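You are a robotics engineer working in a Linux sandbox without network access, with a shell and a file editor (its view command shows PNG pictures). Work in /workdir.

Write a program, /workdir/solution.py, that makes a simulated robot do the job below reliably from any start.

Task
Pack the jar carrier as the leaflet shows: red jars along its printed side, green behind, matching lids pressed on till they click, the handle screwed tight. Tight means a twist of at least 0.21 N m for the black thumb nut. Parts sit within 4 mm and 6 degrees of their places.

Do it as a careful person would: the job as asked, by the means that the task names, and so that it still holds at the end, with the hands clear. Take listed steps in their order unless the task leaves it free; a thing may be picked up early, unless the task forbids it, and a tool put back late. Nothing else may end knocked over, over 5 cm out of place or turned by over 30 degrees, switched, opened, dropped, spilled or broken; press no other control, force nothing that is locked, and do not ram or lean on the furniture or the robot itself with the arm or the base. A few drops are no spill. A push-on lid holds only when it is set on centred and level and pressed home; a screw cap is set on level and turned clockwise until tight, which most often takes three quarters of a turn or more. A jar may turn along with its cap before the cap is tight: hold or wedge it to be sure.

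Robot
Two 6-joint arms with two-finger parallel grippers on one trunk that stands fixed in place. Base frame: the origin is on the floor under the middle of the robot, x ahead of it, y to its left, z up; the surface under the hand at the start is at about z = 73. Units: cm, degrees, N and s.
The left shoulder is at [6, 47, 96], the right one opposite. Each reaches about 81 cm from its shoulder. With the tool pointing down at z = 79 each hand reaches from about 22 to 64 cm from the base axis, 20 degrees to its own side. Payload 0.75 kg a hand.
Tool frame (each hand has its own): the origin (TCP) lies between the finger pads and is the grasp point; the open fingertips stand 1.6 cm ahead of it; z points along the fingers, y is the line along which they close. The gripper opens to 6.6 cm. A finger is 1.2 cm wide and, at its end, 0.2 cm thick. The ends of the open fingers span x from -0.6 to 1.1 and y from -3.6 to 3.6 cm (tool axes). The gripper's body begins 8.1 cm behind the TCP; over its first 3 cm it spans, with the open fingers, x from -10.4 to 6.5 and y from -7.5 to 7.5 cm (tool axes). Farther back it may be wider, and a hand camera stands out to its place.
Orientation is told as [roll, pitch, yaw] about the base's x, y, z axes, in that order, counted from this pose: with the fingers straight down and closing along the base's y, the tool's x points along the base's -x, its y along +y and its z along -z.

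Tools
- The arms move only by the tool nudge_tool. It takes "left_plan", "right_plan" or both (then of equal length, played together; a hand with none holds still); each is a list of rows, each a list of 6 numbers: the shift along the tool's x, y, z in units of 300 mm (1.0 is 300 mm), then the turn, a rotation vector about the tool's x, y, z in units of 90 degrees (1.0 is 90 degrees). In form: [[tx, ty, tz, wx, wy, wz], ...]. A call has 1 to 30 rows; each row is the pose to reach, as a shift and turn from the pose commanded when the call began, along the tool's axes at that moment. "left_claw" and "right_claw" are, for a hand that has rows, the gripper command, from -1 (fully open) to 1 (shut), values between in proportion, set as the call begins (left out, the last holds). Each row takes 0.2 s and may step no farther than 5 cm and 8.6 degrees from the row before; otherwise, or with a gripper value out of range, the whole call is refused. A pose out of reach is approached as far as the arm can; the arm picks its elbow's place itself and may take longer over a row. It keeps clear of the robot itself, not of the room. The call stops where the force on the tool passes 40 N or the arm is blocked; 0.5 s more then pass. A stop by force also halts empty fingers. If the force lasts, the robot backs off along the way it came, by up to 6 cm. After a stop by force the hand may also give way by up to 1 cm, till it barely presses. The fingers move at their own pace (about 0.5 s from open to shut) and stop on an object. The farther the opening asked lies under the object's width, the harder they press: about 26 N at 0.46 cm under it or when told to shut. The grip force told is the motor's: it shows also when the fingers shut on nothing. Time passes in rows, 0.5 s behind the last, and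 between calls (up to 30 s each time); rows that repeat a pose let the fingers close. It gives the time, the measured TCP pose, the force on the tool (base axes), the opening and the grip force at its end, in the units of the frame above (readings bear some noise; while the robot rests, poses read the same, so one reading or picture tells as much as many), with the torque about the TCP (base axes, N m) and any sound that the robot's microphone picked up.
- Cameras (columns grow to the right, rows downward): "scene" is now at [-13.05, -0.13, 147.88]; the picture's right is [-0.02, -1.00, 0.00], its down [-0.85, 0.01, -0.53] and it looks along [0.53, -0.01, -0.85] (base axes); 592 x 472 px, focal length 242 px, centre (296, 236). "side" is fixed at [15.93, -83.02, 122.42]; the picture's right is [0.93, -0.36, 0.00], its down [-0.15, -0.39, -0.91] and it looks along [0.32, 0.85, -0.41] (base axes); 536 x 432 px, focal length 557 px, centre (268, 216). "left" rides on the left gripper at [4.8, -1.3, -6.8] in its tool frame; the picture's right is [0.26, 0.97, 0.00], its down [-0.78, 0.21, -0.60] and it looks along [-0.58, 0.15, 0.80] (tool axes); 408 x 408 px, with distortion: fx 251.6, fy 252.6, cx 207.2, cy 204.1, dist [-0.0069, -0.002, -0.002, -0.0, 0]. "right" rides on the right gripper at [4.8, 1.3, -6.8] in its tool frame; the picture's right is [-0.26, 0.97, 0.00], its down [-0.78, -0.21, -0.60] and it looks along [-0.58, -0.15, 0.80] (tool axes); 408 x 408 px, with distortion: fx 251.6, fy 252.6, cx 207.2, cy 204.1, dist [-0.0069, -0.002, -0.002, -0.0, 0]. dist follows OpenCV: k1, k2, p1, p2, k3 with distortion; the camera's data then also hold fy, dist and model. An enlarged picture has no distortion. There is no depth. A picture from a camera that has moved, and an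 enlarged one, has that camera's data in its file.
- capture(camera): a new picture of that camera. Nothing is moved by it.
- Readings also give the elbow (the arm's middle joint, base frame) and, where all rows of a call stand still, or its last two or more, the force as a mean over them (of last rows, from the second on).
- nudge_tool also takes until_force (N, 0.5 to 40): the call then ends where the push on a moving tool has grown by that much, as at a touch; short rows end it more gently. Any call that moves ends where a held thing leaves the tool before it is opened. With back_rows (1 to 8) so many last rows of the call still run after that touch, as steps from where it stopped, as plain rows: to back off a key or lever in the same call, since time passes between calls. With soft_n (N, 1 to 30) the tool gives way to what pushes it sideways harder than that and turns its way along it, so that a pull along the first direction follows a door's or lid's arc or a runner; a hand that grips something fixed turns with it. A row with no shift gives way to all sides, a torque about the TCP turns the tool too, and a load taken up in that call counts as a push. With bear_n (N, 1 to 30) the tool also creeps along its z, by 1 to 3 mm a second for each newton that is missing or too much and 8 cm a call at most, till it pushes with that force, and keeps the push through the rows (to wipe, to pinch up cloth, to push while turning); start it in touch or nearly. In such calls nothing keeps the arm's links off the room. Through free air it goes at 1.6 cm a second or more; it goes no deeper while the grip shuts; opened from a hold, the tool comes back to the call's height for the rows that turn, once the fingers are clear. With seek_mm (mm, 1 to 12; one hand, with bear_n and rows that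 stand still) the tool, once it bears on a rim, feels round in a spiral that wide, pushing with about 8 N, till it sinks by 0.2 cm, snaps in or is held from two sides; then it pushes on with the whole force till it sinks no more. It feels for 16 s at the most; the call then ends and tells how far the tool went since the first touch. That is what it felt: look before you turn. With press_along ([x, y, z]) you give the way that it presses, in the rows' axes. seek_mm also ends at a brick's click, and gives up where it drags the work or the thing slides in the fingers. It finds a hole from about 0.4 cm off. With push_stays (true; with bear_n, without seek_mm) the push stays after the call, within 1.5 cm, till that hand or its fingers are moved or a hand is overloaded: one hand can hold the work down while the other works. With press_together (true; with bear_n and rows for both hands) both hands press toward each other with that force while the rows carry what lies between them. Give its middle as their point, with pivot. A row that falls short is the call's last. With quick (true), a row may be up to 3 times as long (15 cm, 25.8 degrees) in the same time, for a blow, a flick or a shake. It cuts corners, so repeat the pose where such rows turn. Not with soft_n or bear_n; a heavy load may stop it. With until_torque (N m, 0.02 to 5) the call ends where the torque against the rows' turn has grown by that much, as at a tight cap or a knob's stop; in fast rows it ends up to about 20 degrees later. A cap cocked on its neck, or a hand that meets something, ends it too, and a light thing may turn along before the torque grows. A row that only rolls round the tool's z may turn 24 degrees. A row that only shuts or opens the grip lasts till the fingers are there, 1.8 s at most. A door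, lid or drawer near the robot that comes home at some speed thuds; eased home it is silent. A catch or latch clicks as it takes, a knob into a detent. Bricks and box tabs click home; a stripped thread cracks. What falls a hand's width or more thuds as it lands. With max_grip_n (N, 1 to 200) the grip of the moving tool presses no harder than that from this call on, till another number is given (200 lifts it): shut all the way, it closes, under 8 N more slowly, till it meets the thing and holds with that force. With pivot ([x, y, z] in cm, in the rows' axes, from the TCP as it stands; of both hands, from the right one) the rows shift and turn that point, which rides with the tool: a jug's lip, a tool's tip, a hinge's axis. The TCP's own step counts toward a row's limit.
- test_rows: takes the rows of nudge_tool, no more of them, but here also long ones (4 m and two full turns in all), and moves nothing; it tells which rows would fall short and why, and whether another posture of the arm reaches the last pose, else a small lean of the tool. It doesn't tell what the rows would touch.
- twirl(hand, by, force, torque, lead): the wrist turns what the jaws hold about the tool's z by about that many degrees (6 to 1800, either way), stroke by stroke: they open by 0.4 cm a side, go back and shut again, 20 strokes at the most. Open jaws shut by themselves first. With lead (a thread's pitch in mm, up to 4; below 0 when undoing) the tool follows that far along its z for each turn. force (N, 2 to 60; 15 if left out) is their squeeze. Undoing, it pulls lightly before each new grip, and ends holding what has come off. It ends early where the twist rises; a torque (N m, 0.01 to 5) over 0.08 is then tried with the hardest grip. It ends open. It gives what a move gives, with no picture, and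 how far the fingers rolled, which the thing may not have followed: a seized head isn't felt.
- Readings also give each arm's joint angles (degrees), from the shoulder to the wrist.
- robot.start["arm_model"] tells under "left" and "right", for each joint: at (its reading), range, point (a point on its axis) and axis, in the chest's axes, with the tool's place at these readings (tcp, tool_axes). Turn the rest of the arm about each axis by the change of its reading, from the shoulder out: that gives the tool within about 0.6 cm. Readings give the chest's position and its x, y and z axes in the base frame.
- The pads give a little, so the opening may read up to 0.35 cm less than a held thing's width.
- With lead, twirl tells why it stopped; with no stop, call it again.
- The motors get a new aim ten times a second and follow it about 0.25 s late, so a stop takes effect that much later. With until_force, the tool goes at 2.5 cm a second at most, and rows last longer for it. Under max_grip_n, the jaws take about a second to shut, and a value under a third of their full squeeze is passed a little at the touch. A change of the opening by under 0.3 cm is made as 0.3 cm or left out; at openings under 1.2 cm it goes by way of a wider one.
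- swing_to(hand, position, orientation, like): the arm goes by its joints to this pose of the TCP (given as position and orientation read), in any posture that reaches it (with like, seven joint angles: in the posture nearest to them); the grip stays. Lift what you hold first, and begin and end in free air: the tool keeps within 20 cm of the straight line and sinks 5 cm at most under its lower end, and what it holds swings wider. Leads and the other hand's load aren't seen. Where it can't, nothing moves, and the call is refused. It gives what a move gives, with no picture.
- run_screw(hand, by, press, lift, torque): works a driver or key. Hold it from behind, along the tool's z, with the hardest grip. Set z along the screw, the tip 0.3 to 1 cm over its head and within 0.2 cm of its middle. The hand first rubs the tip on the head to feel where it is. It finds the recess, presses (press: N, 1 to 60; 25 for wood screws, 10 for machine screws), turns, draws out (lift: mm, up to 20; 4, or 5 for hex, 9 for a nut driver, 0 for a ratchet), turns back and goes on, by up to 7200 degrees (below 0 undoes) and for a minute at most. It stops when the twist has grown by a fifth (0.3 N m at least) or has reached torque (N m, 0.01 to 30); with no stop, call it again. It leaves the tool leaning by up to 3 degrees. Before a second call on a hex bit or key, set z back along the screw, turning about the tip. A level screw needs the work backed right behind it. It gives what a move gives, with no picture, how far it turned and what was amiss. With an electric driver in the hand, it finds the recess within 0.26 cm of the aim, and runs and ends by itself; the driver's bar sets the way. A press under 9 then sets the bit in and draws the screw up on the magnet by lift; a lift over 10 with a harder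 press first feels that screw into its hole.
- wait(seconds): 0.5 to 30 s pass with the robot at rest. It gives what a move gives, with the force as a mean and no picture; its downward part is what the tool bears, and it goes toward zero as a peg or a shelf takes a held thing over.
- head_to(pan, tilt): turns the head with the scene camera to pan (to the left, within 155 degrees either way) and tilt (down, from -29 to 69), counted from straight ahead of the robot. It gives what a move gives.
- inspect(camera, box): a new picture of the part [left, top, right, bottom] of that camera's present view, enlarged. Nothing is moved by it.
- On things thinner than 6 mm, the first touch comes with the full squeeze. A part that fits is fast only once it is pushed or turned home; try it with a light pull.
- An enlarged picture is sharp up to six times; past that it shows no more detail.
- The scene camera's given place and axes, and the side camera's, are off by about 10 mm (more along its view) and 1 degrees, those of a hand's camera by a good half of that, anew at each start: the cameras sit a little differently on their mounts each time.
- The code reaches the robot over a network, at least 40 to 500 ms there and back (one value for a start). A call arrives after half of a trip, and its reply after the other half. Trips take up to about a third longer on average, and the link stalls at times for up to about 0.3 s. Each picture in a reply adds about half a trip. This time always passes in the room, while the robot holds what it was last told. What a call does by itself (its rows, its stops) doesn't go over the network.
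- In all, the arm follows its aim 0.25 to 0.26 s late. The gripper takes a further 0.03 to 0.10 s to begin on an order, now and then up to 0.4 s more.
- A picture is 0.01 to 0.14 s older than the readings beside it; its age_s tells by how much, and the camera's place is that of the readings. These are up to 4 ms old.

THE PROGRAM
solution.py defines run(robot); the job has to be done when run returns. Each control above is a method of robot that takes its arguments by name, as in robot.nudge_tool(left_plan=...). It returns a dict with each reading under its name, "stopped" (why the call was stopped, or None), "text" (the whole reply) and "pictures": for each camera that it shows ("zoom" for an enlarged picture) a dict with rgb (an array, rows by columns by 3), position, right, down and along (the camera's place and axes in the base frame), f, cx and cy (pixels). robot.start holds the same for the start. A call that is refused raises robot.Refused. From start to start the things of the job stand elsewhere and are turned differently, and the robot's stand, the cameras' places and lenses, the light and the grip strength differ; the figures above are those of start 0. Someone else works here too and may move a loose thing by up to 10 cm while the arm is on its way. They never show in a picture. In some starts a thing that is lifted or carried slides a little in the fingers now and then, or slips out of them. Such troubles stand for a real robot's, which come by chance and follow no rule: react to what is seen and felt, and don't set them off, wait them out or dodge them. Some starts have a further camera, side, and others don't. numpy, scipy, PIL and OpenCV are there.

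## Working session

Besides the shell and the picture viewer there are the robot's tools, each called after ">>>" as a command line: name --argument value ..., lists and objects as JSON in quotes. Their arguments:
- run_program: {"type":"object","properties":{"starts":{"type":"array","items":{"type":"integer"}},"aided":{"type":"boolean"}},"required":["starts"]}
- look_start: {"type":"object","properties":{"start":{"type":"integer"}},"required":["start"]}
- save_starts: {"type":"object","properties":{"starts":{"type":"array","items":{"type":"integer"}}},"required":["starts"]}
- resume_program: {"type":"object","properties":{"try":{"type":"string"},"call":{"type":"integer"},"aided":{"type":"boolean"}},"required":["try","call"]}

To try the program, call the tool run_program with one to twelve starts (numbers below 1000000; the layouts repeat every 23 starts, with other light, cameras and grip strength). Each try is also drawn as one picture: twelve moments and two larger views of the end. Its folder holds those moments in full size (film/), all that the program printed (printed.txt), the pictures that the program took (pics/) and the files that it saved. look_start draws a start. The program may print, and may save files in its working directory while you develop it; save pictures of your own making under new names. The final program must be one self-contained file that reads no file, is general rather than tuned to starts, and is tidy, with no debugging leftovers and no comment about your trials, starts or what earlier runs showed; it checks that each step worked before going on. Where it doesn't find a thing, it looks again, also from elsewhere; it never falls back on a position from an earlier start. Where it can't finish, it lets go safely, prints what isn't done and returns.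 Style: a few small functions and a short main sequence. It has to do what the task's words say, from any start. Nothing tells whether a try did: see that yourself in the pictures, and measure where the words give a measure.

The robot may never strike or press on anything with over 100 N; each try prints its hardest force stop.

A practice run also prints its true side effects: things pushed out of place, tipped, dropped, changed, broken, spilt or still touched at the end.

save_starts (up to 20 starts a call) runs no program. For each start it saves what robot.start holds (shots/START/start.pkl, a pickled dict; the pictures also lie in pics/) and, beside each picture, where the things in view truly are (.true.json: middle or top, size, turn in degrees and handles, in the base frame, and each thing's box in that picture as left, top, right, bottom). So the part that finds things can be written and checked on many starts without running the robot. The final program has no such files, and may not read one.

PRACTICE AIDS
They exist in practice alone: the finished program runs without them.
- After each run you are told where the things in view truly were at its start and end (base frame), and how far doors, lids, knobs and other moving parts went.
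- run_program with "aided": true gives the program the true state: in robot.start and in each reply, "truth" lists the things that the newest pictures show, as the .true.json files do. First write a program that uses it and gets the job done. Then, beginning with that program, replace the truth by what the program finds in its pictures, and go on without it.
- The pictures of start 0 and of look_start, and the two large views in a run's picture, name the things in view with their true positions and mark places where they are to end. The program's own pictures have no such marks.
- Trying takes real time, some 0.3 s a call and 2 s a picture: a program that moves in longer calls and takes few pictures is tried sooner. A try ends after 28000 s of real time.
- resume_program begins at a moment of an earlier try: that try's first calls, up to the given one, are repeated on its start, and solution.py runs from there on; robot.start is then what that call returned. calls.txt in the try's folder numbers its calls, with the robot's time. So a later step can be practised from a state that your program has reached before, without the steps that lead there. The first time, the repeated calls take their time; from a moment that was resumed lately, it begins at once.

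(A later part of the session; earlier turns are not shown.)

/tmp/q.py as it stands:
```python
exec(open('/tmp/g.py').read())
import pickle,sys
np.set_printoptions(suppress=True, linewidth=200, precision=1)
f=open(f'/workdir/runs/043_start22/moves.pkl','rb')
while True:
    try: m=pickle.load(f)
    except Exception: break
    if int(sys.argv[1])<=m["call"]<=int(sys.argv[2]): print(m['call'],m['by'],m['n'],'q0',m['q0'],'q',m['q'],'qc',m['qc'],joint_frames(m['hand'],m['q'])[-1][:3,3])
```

```bash
cd /workdir && cat src/f_arm.py && sed -n 60,135p src/a_geometry.py && python3 /tmp/q.py 564 575
```

```text
# ---------------------------------------------------------------- moving an arm

STIFFNESS = np.array([130, 245, 245, 50, 50, 12])
FRICTION = np.array([0.22, 0.72, 0.35, 0.1, 0.05, 0.25])
LEARNING = np.array([0.6, 0.6, 0.6, 0.3, 0.3, 0.3])
MOST_BIAS = np.array([0.8, 1.2, 2.5, 0.5, 1.0, 0.6])
JOINT_ENDS = np.array([180, -9.1, 180, 180, 180, 180])
WRIST_TURN = 158.0
WEIGHTS = {"jar": 1.8, "handle": 0.5}
PARKS = {hand: ([30, 38 * side, 100], [0, -40, -62 * side]) for hand, side in SIDE.items()}


def giving(hand, angles, weight, point):
    """How far each joint gives under a weight at a point, which is told from the joints' frames."""
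    frames = np.array(joint_frames(hand, angles))
    axes = frames[np.arange(6), :3, ["xyz".index(axis) for axis in JOINT_AXES]]
    torques = (axes * np.cross(point - frames[:6, :3, 3], (0, 0, -weight))).sum(1) / 100
    return np.degrees(torques / STIFFNESS)


def sagging(angles):
    """How far the joints give under the arm's own weight."""
    upper, fore, tool = np.cos(np.radians(np.cumsum(angles[[1, 2, 4]])))
    return np.array([0, 0.42 * upper + 0.94 * fore + 0.2 * tool, 0.58 * fore + 0.2 * tool, 0, 0, 0])


class Arm:
    """Brings the tool to true poses, leading each joint's command by its sag and friction."""

    def __init__(self, robot, hand):
        self.robot, self.hand, self.name = robot, hand, hand.name
        self.bias, self.drag, self.command = np.zeros(6), np.zeros(6), hand.read
        self.parked, self.adrift, self.reply, self.heard = False, True, robot.start, ""
        self.load, self.took = None, None

    @property
    def pose(self):
        return self.hand.tool.pose

    def reading(self, name):
        return self.reply[f"{self.name}_{name}"]

    def call(self, tool, **arguments):
        try:
            self.reply = getattr(self.robot, tool)(**arguments)
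        except self.robot.Refused as refusal:
            raise Trouble(f"a move was refused: {refusal}") from refusal
        self.hand.take(self.reply)
        self.heard += "".join(line for line in self.reply["text"].splitlines() if line.startswith("heard"))
        return self.reply

    def holds(self, kind):
        """Whether the fingers are as far apart as they are on such a thing."""
        return 0.7 * WIDTHS[kind] < self.hand.width + 0.15 < WIDTHS[kind] + 0.5

    def swing_to_park(self):
        position, orientation = PARKS[self.name]
        self.call("swing_to", hand=self.name, position=position, orientation=orientation)
        self.command, self.drag, self.parked, self.adrift = tool_at(position, orientation), np.zeros(6), True, False

    def lead(self, angles, push=0.0):
        """How far the commands have to lead the joints for the tool to push down with that force."""
        weight = WEIGHTS.get(self.load.kind, 0) if self.load else 0
        return (self.bias + FRICTION * self.drag - sagging(angles)
                + giving(self.name, angles, push - weight, joint_frames(self.name, angles)[-1][:3, 3]))

    def commands_for(self, poses, pushes=0.0):
        commands, turned = [], self.hand.angles
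        for angles, push in zip(map(self.hand.angles_for, poses), np.broadcast_to(pushes, len(poses))):
            moving = np.abs(angles - turned) > 0.08
            self.drag, turned = np.where(moving, np.sign(angles - turned), self.drag), np.where(moving, angles, turned)
            command = joint_frames(self.name, np.minimum(angles + self.lead(angles, push), JOINT_ENDS))[-1]
            last = commands[-1] if commands else self.command
            change = untwist(inv(last) @ command)
            count = int(max(norm(change[:3]) / 4.8, np.degrees(norm(change[3:])) / 8.2)) + 1
            commands += [last @ twist(change * (k + 1) / count) for k in range(count)]
        return commands

    def send(self, commands, opening=None, **options):
        """Plays the commands, in as many calls as it takes. Tells whether they ended on a torque that was asked."""
        if opening is not None:
            options[self.name + "_claw"] = float(np.clip(1 - opening / 3.3, -1, 1))
        for first in range(0, len(commands), 30):
            chunk = commands[first:first + 30]
            rows = [(untwist(inv(self.command) @ command) / np.repeat((30, np.pi / 2), 3)).tolist() for command in chunk]
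            self.call("nudge_tool", **{self.name + "_plan": rows}, **options)
            self.command, self.parked = chunk[-1], False
            if "out of reach" in self.reply["text"]:
                self.lose_command()
                if not np.allclose(rows, 0):
                    raise Trouble("a pose was out of reach")
            if self.reply["stopped"]:
                self.lose_command()
                if "until_torque" in options and "torque" in self.reply["stopped"]:
                    return True
                raise Trouble(self.reply["stopped"])
            if self.load and not self.holds(self.load.kind):
                raise Trouble(f"the {self.load} slipped out")
        return False

    def lose_command(self):
        """After a call that moved the command by itself, it is taken to be where the joints would rest."""
        self.drag, self.adrift = np.zeros(6), True
        self.command = joint_frames(self.name, self.hand.angles + self.lead(self.hand.angles))[-1]

    def move(self, *legs, opening=None, free=True):
        """Goes along legs of poses, with a short halt after each. In free air it learns how the joints sag."""
        self.send(self.commands_for([pose for leg in legs for pose in leg + leg[-1:]]), opening)
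        if free and norm((self.pose - legs[-1][-1])[:3, 3]) > 3:
            raise Trouble("the hand met something")
        if free:
            angles = self.hand.angles
            error = joints_for(self.name, self.command) - angles - self.lead(angles)
            self.bias = np.clip(self.bias + LEARNING * error.clip(-1, 1), -MOST_BIAS, MOST_BIAS)

    def press(self, pose, force, start=0.0):
        """Pushes straight down with a force that grows to so many N, if the tool is held at this pose."""
        pushes = np.r_[np.linspace(start, force, int(abs(force - start) / 2.5) + 2)[1:], force]
        self.send(self.commands_for([within_reach(self.name, pose)] * len(pushes), pushes))

    def rub(self, pose, force, radius):
        """Feels round a pose in a spiral that wide, pushing down with that force."""
        shares = np.linspace(0, 1, 30)
        spiral = [shift(*(radius * share * turn("z", 1080 * share)[:2, 0])) @ pose for share in shares]
        self.send(self.commands_for([within_reach(self.name, pose) for pose in spiral], force))

    def draw(self, pose, force):
        """Slides the tool to a pose, pushing down with that force."""
        self.send(self.commands_for(sweep(self.name, self.pose, within_reach(self.name, pose), 0.4), force))

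    def through(self, *poses, step=0.5, **options):
        """Goes slowly from pose to pose."""
        poses = [within_reach(self.name, pose) for pose in poses]
        self.move(*(sweep(self.name, a, b, step) for a, b in zip([self.pose] + poses, poses)), **options)

    def lower(self, pose, **options):
        """Comes onto a pose from straight above, so that friction always acts on the joints alike."""
        self.through(raised(pose, max(self.pose[2, 3] - 0.3, pose[2, 3] + 0.5)), pose, **options)

    def miss(self, pose, lever=3.0):
        """How far sideways the tool is from a pose, with its turn counted at so many cm."""
        return np.hypot(norm(pose[:2, 3] - self.pose[:2, 3]), lever * norm(untwist(inv(pose) @ self.pose)[3:]))

    def roll(self, angle, step=23.0, **options):
        """Turns the last joint alone, clockwise for a tool that points down."""
        angles = np.linspace(0, angle, int(abs(angle) / step) + 2)
        return self.send([self.command @ turn("z", value) for value in np.r_[angles[1:], angle, angle]], **options)

    def screw(self, step):
        """Turns what is gripped as far as the wrist goes or till it binds. Tells the greatest twist that was read."""
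        twists = [0.0]
        if self.roll(WRIST_TURN - self.hand.angles[5], step, until_torque=0.15):
            while len(twists) < 6 and max(twists) < 0.37:
                self.roll(2.0)
                twists.append(self.reading("wrist_torque")[2])
        return max(twists)

    def grip(self, opening):
        self.send([self.command] * 3, opening)
    return 50 < tilt_of(pose) < 130


def twist(vector):
    """The pose for a shift and a rotation vector in radians."""
    return frame(vector[:3], cv2.Rodrigues(np.asarray(vector[3:], float))[0])


def untwist(pose):
    return np.r_[pose[:3, 3], Rotation.from_matrix(pose[:3, :3]).as_rotvec()]


def adjoint(pose):
    """Carries a small twist from the axes of `pose` into those of its parent."""
    rotation, matrix = pose[:3, :3], np.zeros((6, 6))
    matrix[:3, :3] = matrix[3:, 3:] = rotation
    matrix[:3, 3:] = np.cross(pose[:3, 3], rotation.T).T
    return matrix


def apply(pose, points):
    """Moves points by one pose, or by each of a stack of poses."""
    moved = np.asarray(points) @ np.swapaxes(pose[..., :3, :3], -1, -2)
    return moved + (pose[:3, 3] if pose.ndim == 2 else pose[..., None, :3, 3])


def spread(cm, degrees):
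    """The covariance of a small twist with these deviations along and about the axes."""
    return np.diag(np.r_[np.broadcast_to(cm, 3), np.radians(np.broadcast_to(degrees, 3))] ** 2)


# ---------------------------------------------------------------- arm kinematics

UPPER_ARM, FOREARM, WRIST = 30.594, 30.0, 20.0
JOINT_AXES = "zyyxyx"
LINKS = (0, UPPER_ARM, FOREARM, 0, 0, WRIST)
DOWN = turn("y", 180)


def shoulder(hand):
    return np.array([6.0, 47.0 * SIDE[hand], 96.0])


def tool_at(position, orientation):
    return frame(position, Rotation.from_euler("xyz", orientation, degrees=True).as_matrix()) @ DOWN


def joint_frames(hand, joints):
    """The frame of each joint, and last that of the tool."""
    pose, frames = frame(shoulder(hand)), []
    for axis, angle, link in zip(JOINT_AXES, joints, LINKS):
        frames.append(pose @ turn(axis, angle))
        pose = frames[-1] @ shift(link)
    return frames + [pose @ turn("y", 90)]


def wrist_reach(hand, tool):
    """From the shoulder to the wrist's centre, for one tool pose or a stack of them."""
    return tool[..., :3, 3] - WRIST * tool[..., :3, 2] - shoulder(hand)


def joints_for(hand, tool):
    """The joint angles for one tool pose or a stack of them."""
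    x, y, z = wrist_reach(hand, tool).T
    length, swing = norm([x, y, z], axis=0), np.arctan2(y, x)
    elbow = np.arccos(np.clip((length ** 2 - UPPER_ARM ** 2 - FOREARM ** 2) / (2 * UPPER_ARM * FOREARM), -1, 1))
    lift = np.arcsin(z / length) + np.arctan2(FOREARM * np.sin(elbow), UPPER_ARM + FOREARM * np.cos(elbow))
    forearm = Rotation.from_euler("ZY", np.transpose([swing, elbow - lift]))
    wrist = forearm.inv() * Rotation.from_matrix((tool @ turn("y", -90))[..., :3, :3])
    return np.degrees(np.concatenate([np.transpose([swing, -lift, elbow]), wrist.as_euler("XYX")], -1))


def wrist_ease(hand, tool):
    """By how many degrees the wrist stays clear of its joints' ends and of lying straight, where it locks."""
    swivel, bend, roll = np.abs(joints_for(hand, tool)[..., 3:]).T
    return np.min([(120 - swivel) / 2, bend - 14, 120 - bend, 165 - roll], 0)
564 move 6 q0 [-24.2 -12.8  30.  -34.   70.1  90.4] q [-24.4 -12.5  29.3 -33.7  70.3  89.8] qc [-24.5 -13.1  28.3 -34.2  70.5  90. ] [56.8 12.5 77. ]
566 move 6 q0 [-24.2 -12.5  29.3 -33.6  70.6  89.9] q [-24.4 -10.2  27.5 -33.8  70.2  90. ] qc [-24.5 -11.2  27.4 -34.5  69.6  90.6] [56.9 12.5 75.6]
567 grip 3 q0 [-24.4 -10.2  27.5 -33.8  70.2  90. ] q [-24.3 -10.2  27.5 -34.2  70.   90.8] qc [-24.5 -11.2  27.4 -34.5  69.6  90.6] [56.9 12.4 75.6]
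569 move 14 q0 [-20.9 -34.6  82.4 -90.7  28.6 174.8] q [-24.1 -14.1  29.8 -33.1  70.5  89.6] qc [-24.5 -13.5  27.9 -34.   71.   89.7] [57.2 12.8 78.3]
572 move 9 q0 [-24.  -14.1  29.9 -33.   70.7  89.7] q [-24.4 -10.9  27.5 -33.3  70.1  89.4] qc [-24.9 -10.4  25.8 -33.8  70.5  89.4] [57.1 12.5 76.2]
573 press 3 q0 [-24.4 -10.9  27.5 -33.3  70.1  89.4] q [-24.4 -10.6  27.3 -33.2  69.8  89.4] qc [-24.9 -10.   26.  -33.5  70.5  88.9] [57.2 12.5 75.9]
574 grip 3 q0 [-24.4 -10.6  27.3 -33.2  69.8  89.4] q [-24.4 -10.   26.7 -33.1  70.5  89. ] qc [-24.9 -10.   26.  -33.5  70.5  88.9] [57.  12.5 75.7]
575 move 5 q0 [-24.4 -10.   26.7 -33.1  70.5  89. ] q [-24.4 -11.9  25.6 -32.1  73.3  87. ] qc [-24.7 -14.3  26.6 -33.   72.4  87.4] [57.1 12.6 78.1]
```

```bash
cd /workdir && cat src/g_job.py | sed -n 1,345p
```

```text
# ---------------------------------------------------------------- the job

HALVES, WHOLE = ((30, 76, -4, 44), (30, 76, -44, 4)), (30, 76, -44, 44)
LOOKOUTS = [(hand, pinch(x, y * side, TABLE + 20, -10 * side, 0)) for x, y in ((48, 24), (40, 12)) for hand, side in SIDE.items()]
ENTRIES = {"long divider": POST_TOP - FLOOR, "short divider": WALL_TOP - FLOOR, "jar": WALL_TOP - FLOOR,
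           "lid": 1.2, "handle": STUD_TOP - POST_TOP, "nut": STUD_TOP - HANDLE_TOP}
UPSETS = ("jar", "handle", "lid", "nut")
THREAD, PITCH, NUT_GRASP = 0.8, 0.125, 2.2
TIGHT, WRIST_FRICTION = 0.21, 0.09
ON_STUD = spread((0.04, 0.04, 0.08), (0.3, 0.3, 0))


def aim_for(step):
    """The share of the allowed error that is aimed for. A jar is centred once more by its lid."""
    return {"lid": 0.55, "short divider": 0.6}.get(step.kind, 0.8)


def backing(support, thing, unseen):
    """The best support for a thing or for something that rests on it."""
    return max((value for other, value in support.items() if thing in other.chain()), default=unseen)


class Packer:
    def __init__(self, robot):
        self.robot, self.world = robot, World(robot.start)
        self.planner = Planner(self.world)
        self.arms = {name: Arm(robot, hand) for name, hand in self.world.hands.items()}
        self.homes, self.dropped = {}, []

    # ---- looking

    def scene_view(self, area):
        corners = box_corners(area[:2], area[2:], (TABLE, TABLE + 9))
        pixels = self.overview.project(corners).clip(0, self.overview.free.shape[::-1])
        box = [int(value) for value in (*pixels.min(0), *pixels.max(0))]
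        view = View(self.robot.inspect(camera="scene", box=box)["pictures"]["zoom"], self.world.scene)
        self.world.mask_robot(view)
        return view

    def hand_view(self, arm):
        view = arm.hand.view(self.robot.capture(camera=arm.name)["pictures"][arm.name])
        self.world.mask_robot(view)
        return view

    def table_views(self):
        return [self.scene_view(area) for area in HALVES], self.scene_view(WHOLE)

    def first_look(self):
        self.robot.head_to(pan=0, tilt=48)
        for arm in self.arms.values():
            arm.swing_to_park()
        picture = self.robot.capture(camera="scene")["pictures"]["scene"]
        self.world.scene.put(camera_pose(picture), SCENE_DOUBT)
        self.overview = View(picture, self.world.scene)
        halves, whole = self.table_views()
        self.world.level_camera(halves)
        self.world.find_leaflet(whole)
        self.world.survey(halves, whole)
        for arm in self.arms.values():
            view = arm.hand.view(self.robot.capture(camera=arm.name)["pictures"][arm.name])
            arm.hand.calibrate_mount([view, View(self.robot.start["pictures"][arm.name], arm.hand.camera)])
            self.world.mask_robot(view)
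            self.world.track([view], [])
        self.world.map_ground(whole)
        self.world.find_front(whole)
        self.search()

    def search(self, upset=()):
        """Looks with the hands' cameras for whatever the head's does not show."""
        for hand, pose in LOOKOUTS:
            if self.world.lacking():
                self.travel(self.arms[hand], pose, 6.6)
                view = self.hand_view(self.arms[hand])
                self.world.track([view], [])
                self.world.survey([view], view, upset)

    def look(self, arm, things, scene=False):
        """Fits the belief to the hand's picture, and to one from the head if asked. Gives the supports."""
        for thing in things:
            thing.loosen()
        support = {}
        if scene:
            x, y = arm.pose[:2, 3]
            support = self.world.track([self.scene_view((x - 14, x + 14, y - 17, y + 17))], things)
        doubtful = [thing for thing in things if support.get(thing, 0) < 0.8 and (thing.shape.round or not thing.holder)]
        for thing, value in self.world.track([self.hand_view(arm)], doubtful).items():
            support[thing] = max(value, support.get(thing, 0))
        return support

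    def find_things(self, step):
        """Checks where everything is, and searches for what is gone, from the head and then from the hands."""
        world = self.world
        halves, whole = self.table_views()
        world.review(halves)
        world.survey(halves, whole, UPSETS)
        for thing in (thing for thing in self.dropped if thing.lost):
            world.retrieve(halves, thing, [self.homes[thing], self.seat_of(step)])
        self.dropped = [thing for thing in self.dropped if thing.lost]
        world.map_ground(whole)
        self.search(UPSETS)

    # ---- moving an arm about

    def travel(self, arm, pose, opening=None):
        self.park(self.arms[OTHER[arm.name]])
        self.go(arm, pose, opening)

    def go(self, arm, pose, opening=None):
        width = max(arm.hand.width, opening or 0)
        arm.move(*self.planner.route(arm.name, arm.pose, pose, width, arm.load, 2.5 if arm.load else 4.0), opening=opening)

    def park(self, arm):
        try:
            if not arm.parked:
                self.go(arm, tool_at(*PARKS[arm.name]))
                arm.parked = True
        except Trouble:
            if arm.pose[2, 3] < TABLE + 18:
                arm.through(raised(arm.pose, TABLE + 20), step=2.0)
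        if arm.adrift or not arm.parked:
            arm.swing_to_park()

    def hover(self, arm, target, things, tolerance, lever=3.0, scene=False):
        """Brings the tool onto the pose that `target` gives, as exactly as the pictures tell. Gives the supports."""
        for _ in range(4):
            arm.lower(target())
            support = self.look(arm, things, scene)
            if arm.miss(target(), lever) < tolerance:
                break
            if arm.miss(target(), lever) > 1.6:
                raise Trouble(f"the {things[0]} has shifted")
        return support

    # ---- taking and letting go

    def approach(self, arm, thing, plan):
        """Brings the open fingers round a thing."""
        grasp = inv(thing.pose) @ plan.source @ plan.grasp.tool
        clear = (TABLE + WALL_TOP if thing.kind == "carrier" else thing.top) - (thing.pose @ grasp)[2, 3] + TIP
        before = thing.pose

        def target(height):
            return within_reach(arm.name, shift(0, 0, height) @ thing.pose @ grasp)

        towering = max((jar.top - thing.top for jar in self.world.known("jar") if norm((jar.pose - before)[:2, 3]) < 9), default=0)
        self.travel(arm, target(clear + 2.0 + max(0, towering)), min(6.6, plan.grasp.width + 1.4))
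        rack = [thing.parent] if getattr(thing.parent, "kind", "") == "rack" else []
        if backing(self.look(arm, rack + [thing], scene=True), thing, 0) < 0.55 or norm((thing.pose - before)[:3, 3]) > 1.2:
            raise Trouble(f"the {thing} is not where it was")
        if self.hover(arm, lambda: target(clear + 0.4), [thing], 0.18).get(thing, 1) < 0.3:
            raise Trouble(f"the {thing} has been moved")
        arm.lower(target(0), free=False)
        if arm.pose[2, 3] - target(0)[2, 3] > 1.0:
            raise Trouble(f"the fingers did not get round the {thing}")
        return grasp

    def pick(self, arm, thing, plan):
        grasp = self.approach(arm, thing, plan)
        x, _, z, _, pitch, _ = untwist(inv(arm.pose) @ thing.pose @ grasp)
        arm.grip(0)
        if not arm.holds(thing.kind):
            raise Trouble(f"the fingers did not close on the {thing}")
        self.homes[thing] = thing.parent, thing.pose
        thing.hold(arm.hand, twist((x, 0, z, 0, pitch, 0)) @ inv(plan.grasp.tool))
        arm.load, arm.took = thing, arm.pose

    def withdraw(self, arm, top):
        """Opens the fingers a little and draws them up, to above that height."""
        arm.load = None
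        arm.grip(min(6.6, arm.hand.width + 1.0))
        arm.through(shift(0, 0, np.clip(top + TIP + 1.5 - arm.pose[2, 3], 1, 5.5)) @ arm.pose, step=0.8)

    def release(self, arm, parent, level):
        thing = arm.load
        thing.set_down(parent, level)
        self.withdraw(arm, thing.top)
        beside = self.world.known("short divider") if thing.packed and thing.kind in ("jar", "lid") else []
        if self.look(arm, [thing] + beside, scene=True).get(thing, 1) < 0.5:
            if "divider" in thing.kind:
                self.give_up_on(thing)
            raise Trouble(f"the {thing} did not stay where it was put")

    def give_up_on(self, thing):
        thing.lost, thing.holder = True, None
        self.dropped.append(thing)

    # ---- putting things down

    def tool_for(self, arm, goal, height=0.0):
        """The tool's pose that puts the load so high over the goal."""
        return within_reach(arm.name, shift(0, 0, height) @ goal @ inv(arm.load.local))

    def stance(self, arm, goal):
        """The goal, turned the way round in which the load is best put there as it is held now."""
        cost, pose = self.planner.as_held(arm.load, goal)
        if cost >= NEVER:
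            raise Trouble(f"the {arm.load} can't be put down as it is held")
        return pose

    def sink(self, arm, pose, tolerance, forces=(4, 8)):
        """Pushes harder and harder till the tool is about down at the pose. Tells how far above it stays."""
        last = 0
        for force in forces:
            if arm.pose[2, 3] - pose[2, 3] < tolerance:
                break
            arm.press(pose, force, last)
            last = force
        return arm.pose[2, 3] - pose[2, 3]

    def bring(self, arm, base, place):
        """Holds the load over its place on the base, or on the table. Gives that place, turned as the load is to go in."""
        thing = arm.load
        for _ in range(3):
            held, origin = thing.local, base.pose if base else np.eye(4)
            goal = self.stance(arm, origin @ place)
            self.travel(arm, self.tool_for(arm, goal, ENTRIES[thing.kind] + 2.5 if base else 2.0))
            if backing(self.look(arm, [thing, base] if base else [thing], scene=True), base, 1) < 0.5:
                raise Trouble(f"the {base} is not where it was")
            if norm(untwist(inv(held) @ thing.local) * (1, 1, 1, 8, 8, 0)) < (0.5 if base else 1.0):
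                break
        return inv(origin) @ goal

    def put_on_table(self, arm, goal):
        pose = self.tool_for(arm, self.bring(arm, None, goal))
        arm.lower(pose, free=False)
        if self.sink(arm, pose, 0.05, (3,)) > 0.7:
            raise Trouble(f"the {arm.load} met something on the table")
        self.release(arm, None, TABLE)

    def tip_in(self, arm, place, rim):
        """Brings a divider past a rim one end after the other, each held off from its side."""
        thing, carrier = arm.load, self.world.carrier
        slant = np.degrees(0.62 / thing.shape.radius)

        def target(along, height, angle):
            return self.tool_for(arm, carrier.pose @ place @ shift(0, along, rim + height) @ turn("x", angle))

        arm.through(target(0, 2.0, 0))
        self.hover(arm, lambda: target(0.35, 1.15, slant), [thing, carrier], 0.18, 6.0, scene=True)
        arm.through(target(0.4, 0, slant), target(-0.45, -0.1, slant), target(-0.45, -0.8, 0), step=0.3, free=False)
        self.sink(arm, target(-0.45, -0.8, 0), 0.4)
        self.look(arm, [thing], scene=True)
        if apply(inv(carrier.pose @ place) @ thing.pose, thing.shape.corners[::2])[:, 2].max() > rim - 0.15:
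            raise Trouble(f"the {thing} caught on a rim")

    def seat(self, arm, base, place):
        pose = self.tool_for(arm, base.pose @ place)
        arm.through(pose, step=0.4, free=False)
        if self.sink(arm, pose, 0.05, (3, 6, 10)) > 0.4:
            raise Trouble(f"the {arm.load} did not go home")
        arm.press(arm.pose, 1.5, 1.5)

    def centre(self, arm, place):
        """Shifts the load where it stands till it is at its place, aiming off by what the arm falls short."""
        thing, carrier, aim = arm.load, self.world.carrier, np.zeros(2)
        for _ in range(4):
            self.look(arm, [thing])
            goal = min(stances(thing.kind, carrier.pose @ place), key=lambda pose: norm(pose - thing.pose))
            if arm.miss(self.tool_for(arm, goal), 0 if thing.shape.round else 5) < (0.13 if thing.kind == "lid" else 0.2):
                break
            pose = self.tool_for(arm, shift(*aim) @ goal)
            arm.through(shift(0, 0, 0.3) @ pose, pose, step=0.2, free=False)
            aim = (aim + 0.7 * (goal - thing.pose)[:2, 3]).clip(-0.3, 0.3)
            if thing.kind == "lid":
                jar = self.occupant("jar", shift(0, 0, -LID_SEAT) @ place)
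                jar.put(standing(*thing.pose[:2, 3], 0, jar.pose[2, 3]), jar.play(), carrier)

    def fit_divider(self, arm, base, place):
        for rim in (POST_TOP, WALL_TOP) if arm.load.kind == "long divider" else (WALL_TOP,):
            self.tip_in(arm, place, rim - FLOOR)
        self.seat(arm, base, place)

    def fit_jar(self, arm, base, place):
        self.hover(arm, lambda: self.tool_for(arm, base.pose @ place, ENTRIES["jar"] + 0.5), [arm.load, base], 0.2)
        self.seat(arm, base, place)

    def fit_lid(self, arm, jar, place):
        self.hover(arm, lambda: self.tool_for(arm, jar.pose @ place, ENTRIES["lid"] + 0.5), [arm.load, jar], 0.15)
        pose, last, arm.heard = self.tool_for(arm, jar.pose @ place), 0, ""
        arm.through(shift(0, 0, 0.6) @ pose, step=0.3, free=False)
        for force in (5, 16, 21, 26, 32):
            arm.press(pose, force, last)
            last = force
            if arm.heard or arm.pose[2, 3] - pose[2, 3] > 0.7:
                break
        arm.press(arm.pose, 1.0, last)
        if not arm.heard:
            raise Trouble(f"the {arm.load} did not click")

    def threaded(self, arm, place):
        """How far the studs stand in the held handle's holes, by what the pictures show."""
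        self.look(arm, [arm.load, self.world.carrier], scene=True)
        holes = apply(inv(self.world.carrier.pose) @ arm.load.pose, [(0, y, 0) for y in (-STUD_Y, STUD_Y)])
        return STUD_TOP - holes[:, 2]

    def fit_handle(self, arm, base, place):
        def target(height):
            return self.tool_for(arm, base.pose @ place, ENTRIES["handle"] + height)

        self.hover(arm, lambda: target(0.6), [arm.load, base], 0.12, STUD_Y, scene=True)
        arm.lower(target(0), free=False)
        for radius in (0, 0.3, 0.55):
            if radius:
                arm.rub(target(0), 5, radius)
            arm.press(target(0), 6, 5 if radius else 0)
            if self.threaded(arm, place).min() > 0.25:
                return self.seat(arm, base, place)
        raise Trouble("the handle did not find the studs")

    def fit_nut(self, arm, base, place):
        """Slides a nut down its stud to where the thread begins."""
        def target(height):
            return self.tool_for(arm, base.pose @ place, height)

        self.hover(arm, lambda: target(ENTRIES["nut"] + 0.6), [arm.load, base], 0.12, scene=True)
        arm.lower(target(ENTRIES["nut"] - 0.3), free=False)
        for radius in (0, 0.35):
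            if radius:
                arm.rub(target(ENTRIES["nut"]), 4, radius)
            arm.through(target(THREAD - 0.1), step=0.25, free=False)
            if self.sink(arm, target(THREAD), 0.15, (4,)) < 0.35:
                return arm.press(arm.pose, 1.5, 1.5)
        raise Trouble("the nut did not find its stud")

    def over_nut(self, arm, nut, step, twisted, height=0.0):
        """The upright tool on the stud's axis, so high over its grip on the nut and so far turned from the arm."""
        tool = standing(*(self.world.carrier.pose @ step.place)[:2, 3], 0, nut.pose[2, 3] + NUT_GRASP + height)
        return tool @ turn("z", heading_of(arm.name, tool @ DOWN)[0] + twisted) @ DOWN

    def tighten(self, nut, step):
        """Turns a nut that sits on its stud, stroke by stroke, till it is tight."""
        carrier = self.world.carrier
        arm = min(self.arms.values(), key=lambda arm: norm(nut.pose[:3, 3] - shoulder(arm.name)))
        self.travel(arm, self.over_nut(arm, nut, step, 0, 2.5), WIDTHS["nut"] + 1.0)
        for _ in range(12):
            arm.roll(-WRIST_TURN - arm.hand.angles[5])
            twisted = heading_of(arm.name, arm.pose)[1]
            nut.put(raised(carrier.pose @ step.place, nut.pose[2, 3]), ON_STUD, carrier)
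            self.hover(arm, lambda: self.over_nut(arm, nut, step, twisted), [carrier], 0.22)
            if arm.pose[2, 3] < nut.pose[2, 3] + NUT_GRASP - 0.35:
                arm.through(self.over_nut(arm, nut, step, twisted))
            arm.grip(0)
            if not arm.holds("nut"):
                raise Trouble("the fingers did not close on the nut")
```

```bash
cd /workdir && cat src/g_job.py | sed -n 346,690p; cat dev/x_edge.py
```

```text
            height, start = (nut.pose - carrier.pose @ step.place)[2, 3], arm.hand.angles[5]
            if height > THREAD - 0.2:
                arm.press(arm.pose, 3)
            nut.twist = arm.screw(23 if height > 0.24 else 7) - WRIST_FRICTION
            nut.base = shift(0, 0, -min(height, PITCH * (arm.hand.angles[5] - start) / 360)) @ nut.base
            if nut.twist > TIGHT:
                break
            arm.grip(WIDTHS["nut"] + 1.0)
            arm.through(raised(arm.pose, nut.pose[2, 3] + NUT_GRASP + 0.8))
        self.withdraw(arm, nut.top)
        arm.roll(-arm.hand.angles[5])
        self.look(arm, [nut, carrier], scene=True)

    def insert(self, arm, step):
        """Fits the load at the step's place, with a fresh start if it catches."""
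        thing, base = arm.load, self.seat_of(step)[0]
        fit = getattr(self, "fit_" + thing.kind.split()[-1])
        for attempts_left in (2, 1, 0):
            place = self.bring(arm, base, shift(0, 0, LID_SEAT) if thing.kind == "lid" else step.place)
            try:
                return fit(arm, base, place)
            except Trouble as trouble:
                if not attempts_left or not arm.holds(thing.kind):
                    raise
                print(f"Trying again: {trouble}")
            if not thing.shape.round:
                self.level(arm)

    def retrace(self, arm):
        """Takes the tool back to where it took its load, which levels out in the fingers as it touches down."""
        self.travel(arm, within_reach(arm.name, shift(0, 0, 8) @ arm.took))
        arm.through(arm.took, step=0.4, free=False)

    def level(self, arm):
        """Shows the side of a long load to the head's camera, and touches it down if it hangs askew in the fingers."""
        self.travel(arm, self.tool_for(arm, self.homes[arm.load][1], 8.0))
        arm.load.fade(1.0, arm.load.play())
        self.look(arm, [arm.load], scene=True)
        if tilt_of(arm.took @ arm.load.local) > 6:
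            self.retrace(arm)
            self.look(arm, [arm.load], scene=True)

    # ---- making room and reach

    def set_aside(self, thing, plan):
        if plan.cost >= NEVER:
            raise Trouble(f"there is no room for the {thing}")
        self.pick(self.arms[plan.hand], thing, plan)
        self.put_on_table(self.arms[plan.hand], plan.goal)

    def own_hand(self, thing, carrier):
        """The hand that will pack a loose thing when the carrier has that pose."""
        if thing.kind != "nut":
            return next(step.hand for step in STEPS if step.kind == thing.kind)
        others = [nut.pose[1, 3] for nut in self.world.known("nut") if nut is not thing]
        stud = apply(carrier, (0, STUD_Y if thing.pose[1, 3] > max(others, default=0) else -STUD_Y, 0))
        return "left" if stud[1] > 0 else "right"

    def pass_on(self, thing, hand):
        """Brings a thing within that hand's reach, if it is not and there is a spot for it."""
        if not self.planner.reaches(thing, hand) and (plan := self.planner.via_table(thing, None, hand)).cost < 18:
            self.set_aside(thing, plan)

    def clear_way(self, pose, blockers):
        """Takes these things out of the carrier's way to a pose. The nuts go to their hands first, while there is room."""
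        reserved = [(self.world.carrier.shape, way) for way in self.planner.slide([pose])[0]]
        nuts = [nut for nut in self.world.known("nut") if not nut.packed]
        hands = {thing: self.own_hand(thing, pose) for thing in nuts + blockers}
        for thing, hand in hands.items():
            before = thing.pose[:2, 3]
            self.pass_on(thing, hand)
            if thing in blockers or norm(thing.pose[:2, 3] - before) > 2:
                plans = (self.planner.via_table(thing, None, name, reserved) for name in (hand, OTHER[hand]))
                self.set_aside(thing, next((plan for plan in plans if plan.cost < 30), NO_PLAN))

    def draw_carrier(self, steps, insist=False):
        """Slides the carrier to where these steps are better reached, after clearing its way."""
        carrier, planner = self.world.carrier, self.planner
        now = NEVER if insist else planner.strain(carrier.pose[None], steps)[0]
        for cost, pose, blockers in itertools.islice(planner.work_poses(steps), 40):
            if cost > now - 2:
                break
            with supposing(carrier, carrier.pose, blockers):
                movable = planner.direct(carrier, pose).cost < NEVER
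            with supposing(carrier, pose, blockers):
                ready = movable and self.next_move(steps[0])[0].cost < 16
            if ready:
                self.clear_way(pose, blockers)
                return self.pull(pose)

    def pull(self, pose):
        carrier = self.world.carrier
        plan = self.planner.direct(carrier, pose)
        arm = self.arms[plan.hand]
        self.approach(arm, carrier, plan)
        arm.grip(0)
        grasp = inv(carrier.pose) @ arm.pose
        arm.move(sweep(arm.name, arm.pose, pose @ grasp, 0.5), free=False)
        moved = arm.pose @ inv(grasp)
        carrier.slid_to(standing(*moved[:2, 3], yaw_of(moved)), 0.5, 2)
        self.withdraw(arm, arm.pose[2, 3] + 1)
        if self.look(arm, [carrier], scene=True).get(carrier, 0) < 0.5:
            raise Trouble("the carrier did not follow")

    def expect(self, arm, thing, pose):
        """Looks whether a thing that was pushed or let fall lies about this pose."""
        thing.slid_to(pose, 0.8, 4)
        if self.look(arm, [thing], scene=True).get(thing, 0) < 0.8:
            thing.lost = True
            raise Trouble(f"the {thing} did not follow")

    def drag(self, lid):
        plan = self.planner.dragging(lid)
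        if plan.cost >= NEVER:
            raise Trouble(f"the {lid} is out of reach")
        arm = self.arms[plan.hand]
        self.approach(arm, lid, plan)
        arm.press(plan.source @ plan.grasp.tool, 5)
        arm.draw(plan.goal @ plan.grasp.tool, 5)
        arm.through(shift(0, 0, 3) @ arm.pose)
        self.expect(arm, lid, plan.goal)

    def lay_flat(self, handle):
        """Tilts the handle off its edge, and draws the fingers from under it."""
        plan, flat = self.planner.tipping(handle)
        if plan.cost >= NEVER:
            raise Trouble("there is no room to turn the handle over")
        arm, tool = self.arms[plan.hand], plan.goal @ plan.grasp.tool
        self.pick(arm, handle, plan)
        self.travel(arm, within_reach(arm.name, shift(0, 0, 3) @ tool))
        self.look(arm, [handle], scene=True)
        arm.lower(tool, free=False)
        arm.load, handle.holder = None, None
        handle.slid_to(flat, 0.8, 4)
        arm.grip(arm.hand.width + 1.0)
        arm.through(tool @ shift(0, 0, -3), shift(0, 0, 3) @ tool @ shift(0, 0, -4))
        self.expect(arm, handle, flat)

    def stand_up(self, thing, needed):
        """Makes one move toward setting a toppled thing upright. If it is needed now, what is in its way is moved."""
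        if thing.kind == "handle":
            return self.lay_flat(thing)
        plan = self.planner.righting(thing)
        others = [other for other in self.world.known() if other.kind in LOWS and not (other.packed or toppled(other.pose))]
        if plan.cost < NEVER:
            self.set_aside(thing, plan)
        elif needed and others:
            nearest = min(others, key=lambda other: norm((other.pose - thing.pose @ shift(0, 0, thing.shape.height / 2))[:2, 3]))
            self.set_aside(nearest, self.planner.via_table(nearest, None, self.own_hand(nearest, self.world.carrier.pose)))

    # ---- the steps

    def occupant(self, kind, place):
        """The thing of a kind that is at a place in the carrier, if one is."""
        goal = self.world.carrier.pose @ place
        return next((thing for thing in self.world.known(kind) if norm((thing.pose - goal)[:3, 3]) < 2.2), None)

    def seat_of(self, step):
        """What a step's thing rests on, and its pose there."""
        jar = step.kind == "lid" and self.occupant("jar", shift(0, 0, -LID_SEAT) @ step.place)
        return (jar, jar.pose @ shift(0, 0, LID_SEAT)) if jar else (self.world.carrier, self.world.carrier.pose @ step.place)

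    def loose(self, step):
        placed = [self.occupant(other.kind, other.place) for other in STEPS if other.kind == step.kind]
        things = [t for t in self.world.known(step.kind) if t.colour == step.colour and not (t.packed and t in placed)]
        things = [thing for thing in things if not toppled(thing.pose)]
        return [thing for thing in things if self.planner.in_carrier(thing.pose)] or things

    def fault(self, step):
        """How far the step's thing is from its place, as a share of what is allowed.
        The walls hold a divider's ends, and a notch holds a short one's middle."""
        thing = self.world.known("carrier") and self.occupant(step.kind, step.place)
        if not thing or not thing.packed or step.kind == "nut" and thing.twist < TIGHT:
            return np.inf
        offset = inv(self.world.carrier.pose @ step.place) @ thing.pose
        yaw = 0 if thing.shape.round else (yaw_of(offset) + 90) % 180 - 90
        free = {"long divider": [0, 2], "short divider": [2]}.get(step.kind, [0, 1, 2])
        return max(norm(offset[free, 3]) / 0.4, np.hypot(tilt_of(offset), yaw) / 6)

    def next_move(self, step):
        return self.planner.onward(self.loose(step), self.world.carrier.pose @ step.place, step.hand)

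    def fetch(self, steps):
        """Picks up a thing for the first step, by way of the table if no one grasp serves both ends."""
        for _ in range(5):
            plan, thing, via_table = self.next_move(steps[0])
            if thing is None:
                raise Trouble(f"no loose {steps[0]} is to be seen")
            if plan.cost > 14 and thing.kind == "lid" and self.planner.grip_cost(thing, thing.pose) > 5:
                self.drag(thing)
            elif plan.cost > 30:
                self.draw_carrier(steps, insist=True)
            elif via_table:
                self.set_aside(thing, plan)
            else:
                self.pick(self.arms[plan.hand], thing, plan)
                return self.arms[plan.hand]
        raise Trouble(f"the {thing} can't be brought to its place")

    def place(self, steps):
        """Brings a thing to the first step's place."""
        step = steps[0]
        arm = self.fetch(steps)
        arm.load.packed = False
        self.insert(arm, step)
        arm.load.packed = True
        self.settle(arm, step)

    def adjust(self, thing, step, detour=None):
        """Shifts a thing that sits at its place to the middle of it."""
        plan = self.planner.direct(thing, thing.pose)
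        if plan.cost >= NEVER:
            raise Trouble(f"the {thing} sits badly and is out of reach")
        self.pick(self.arms[plan.hand], thing, plan)
        if detour is not None:
            self.centre(self.arms[plan.hand], detour @ step.place)
        self.settle(self.arms[plan.hand], step)

    def straighten(self, divider, step):
        """Pushes a skewed short divider straight with the front jar that it leans toward."""
        x, y = (inv(self.world.carrier.pose) @ divider.pose)[:2, 1]
        side = -np.sign(x * y)
        cell = np.array([-CELL_X, step.place[1, 3] + side * CELL_X])
        pushers = [other for other in STEPS if norm(other.place[:2, 3] - cell) < 1 and self.fault(other) < 2]
        if not pushers:
            return self.adjust(divider, step)
        self.adjust(self.occupant(pushers[-1].kind, pushers[-1].place), pushers[-1], shift(0, -0.55 * side))

    def settle(self, arm, step):
        base, pose = self.seat_of(step)
        if step.kind in ("short divider", "jar", "lid"):
            self.centre(arm, step.place)
        self.release(arm, base, arm.load.pose[2, 3] if step.kind == "nut" else pose[2, 3])

    def pack(self, steps):
        """Does what the first step still needs."""
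        step = steps[0]
        thing = self.occupant(step.kind, step.place)
        if thing and "divider" in step.kind and self.fault(step) > 1.5 and self.fault(STEPS[3]) > 2:
            thing.packed = False
        if not thing or not thing.packed:
            self.place(steps)
        elif step.kind == "short divider":
            self.straighten(thing, step)
        elif step.kind != "nut":
            self.adjust(thing, step)
        if step.kind == "nut" and self.occupant("nut", step.place):
            self.tighten(self.occupant("nut", step.place), step)

    def put_back(self, arm):
        """Puts a thing that could not be packed back where it was taken."""
        parent, pose = self.homes[arm.load]
        if parent is None:
            return self.put_on_table(arm, pose)
        place = inv(parent.pose) @ pose
        if parent.kind == "rack":
            place = min((slot for _, slot in RACKED), key=lambda slot: norm(slot - place))
        place = self.bring(arm, parent, place)
        self.hover(arm, lambda: self.tool_for(arm, parent.pose @ place, 1.5), [arm.load, parent], 0.15, 6.0, scene=True)
        try:
            self.seat(arm, parent, place)
        except Trouble:
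            arm.rub(self.tool_for(arm, parent.pose @ place, 0.9), 3, 0.6)
            self.seat(arm, parent, place)
        self.release(arm, parent, (parent.pose @ place)[2, 3])

    def put_anywhere(self, arm):
        for spot in self.planner.free_spots(arm.load, arm.name, arm.name, []):
            if self.planner.as_held(arm.load, spot)[0] < 20:
                return self.put_on_table(arm, spot)

    def clear_hands(self):
        """Empties both hands and parks them."""
        for arm in self.arms.values():
            for put in (self.put_back, self.put_anywhere, self.retrace):
                if arm.load and arm.holds(arm.load.kind) and not arm.load.packed:
                    with contextlib.suppress(Trouble):
                        put(arm)
            if arm.load:
                self.give_up_on(arm.load)
            if arm.load or arm.reading("grasp_force") > 3:
                self.withdraw(arm, arm.pose[2, 3])
            self.park(arm)

    def recover(self, step):
        self.clear_hands()
        self.find_things(step)
        for thing in 3 * self.world.known():
            if toppled(thing.pose):
                self.stand_up(thing, thing.kind == step.kind and thing.colour == step.colour and not self.loose(step))

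    def achieve(self, number):
        """Works at a step till the pictures show it done. It asks for less margin with every attempt."""
        step, stopped = STEPS[number], False
        for allowed in np.linspace(aim_for(step), 1.0, 7):
            try:
                if stopped:
                    self.recover(step)
                    if self.fault(step) < allowed:
                        return
                if (number in (0, 1, 3) or stopped) and self.fault(step) > 2.5:
                    self.draw_carrier(STEPS[number:])
                self.pack(STEPS[number:])
                stopped = self.fault(step) > 2
                if self.fault(step) < allowed:
                    return
            except Trouble as trouble:
                stopped = True
                print(f"Looking again: {trouble}")
        if self.fault(step) > 2:
            raise Trouble(f"the {step} could not be packed")

    def inspect(self, numbers):
        """Looks at the carrier with the hands out of the way. Gives those of the steps that are not done."""
        self.clear_hands()
        x, y = self.world.carrier.pose[:2, 3]
        packed = [thing for thing in self.world.known() if thing.packed]
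        for thing in packed:
            thing.loosen()
        self.world.track([self.scene_view((x - 10, x + 16, y - 16, y + 16))], packed)
        return [number for number in numbers if self.fault(STEPS[number]) > aim_for(STEPS[number]) + 0.1]


def run(robot):
    packer = Packer(robot)
    try:
        packer.first_look()
        for stage in STAGES:
            for number in stage:
                packer.achieve(number)
            for number in packer.inspect(sorted({*SHORTS, *stage})):
                packer.achieve(number)
        packer.clear_hands()
    except Trouble as trouble:
        print(f"Giving up: {trouble}")
        with contextlib.suppress(Trouble):
            packer.clear_hands()
    undone = [str(step) for step in STEPS if packer.fault(step) > 1]
    print("Not done: " + ", ".join(undone) if undone else "The carrier is packed.")
_resumed = resumed
def on_edge(p, rng):
    h = p.world.known("handle")[0]; plan = p.planner.direct(h, h.pose); arm = p.arms[plan.hand]; home = h.pose; p.pick(arm, h, plan); found = []
    for _ in range(1500):
        goal = shift(*rng.uniform((-12, -18), (12, 0)), rng.uniform(4.2, 7)) @ home @ turn("z", rng.uniform(-100, 100)) @ turn("y", rng.choice((-1, 1)) * rng.uniform(42, 58)); T = goal @ inv(h.local)
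        pts = apply(T, gripper_points(arm.name, 6.6)[0])
        if (wrist_ease(arm.name, T) > 5 and abs(heading_of(arm.name, T)[1]) < 100 and overreach(arm.name, T) < -2 and pts[:, 2].min() > TABLE + 0.6 and p.world.ground_at(pts[pts[:, 2] < TABLE + 7]).min() > 0 and p.world.ground_at(apply(goal, h.shape.skin)).min() > 2
                and gripper_gaps(p.world.bodies(h), arm.name, 4.0, T[None]).min() > 1.5 and gaps_to(p.world.bodies(h), apply(goal, h.shape.skin)[None]).min() > 1.9): break
    else: raise Trouble("no pose")
    p.travel(arm, T); arm.load = None; p.give_up_on(h); arm.grip(6.6); arm.through(T @ shift(0, 0, -4), step=1.5)
wrap(Packer, "lay_flat", None, lambda *a: DBG.update(flat=DBG.get("flat", 0) + 1))
def resumed(p, k):
    rng = np.random.default_rng(1)
    for trial in range(12):
        if DBG.get("flat", 0) >= 3: break
        try: on_edge(p, rng)
        except Trouble as t: print("INJECT", t)
        for attempt in range(3):
            try: p.recover(STEPS[k]); break
            except Trouble as t: print("RECOVER", t)
        print("trial", trial, [round(tilt_of(h.pose)) for h in p.world.known("handle")])
    _resumed(p, k)
```

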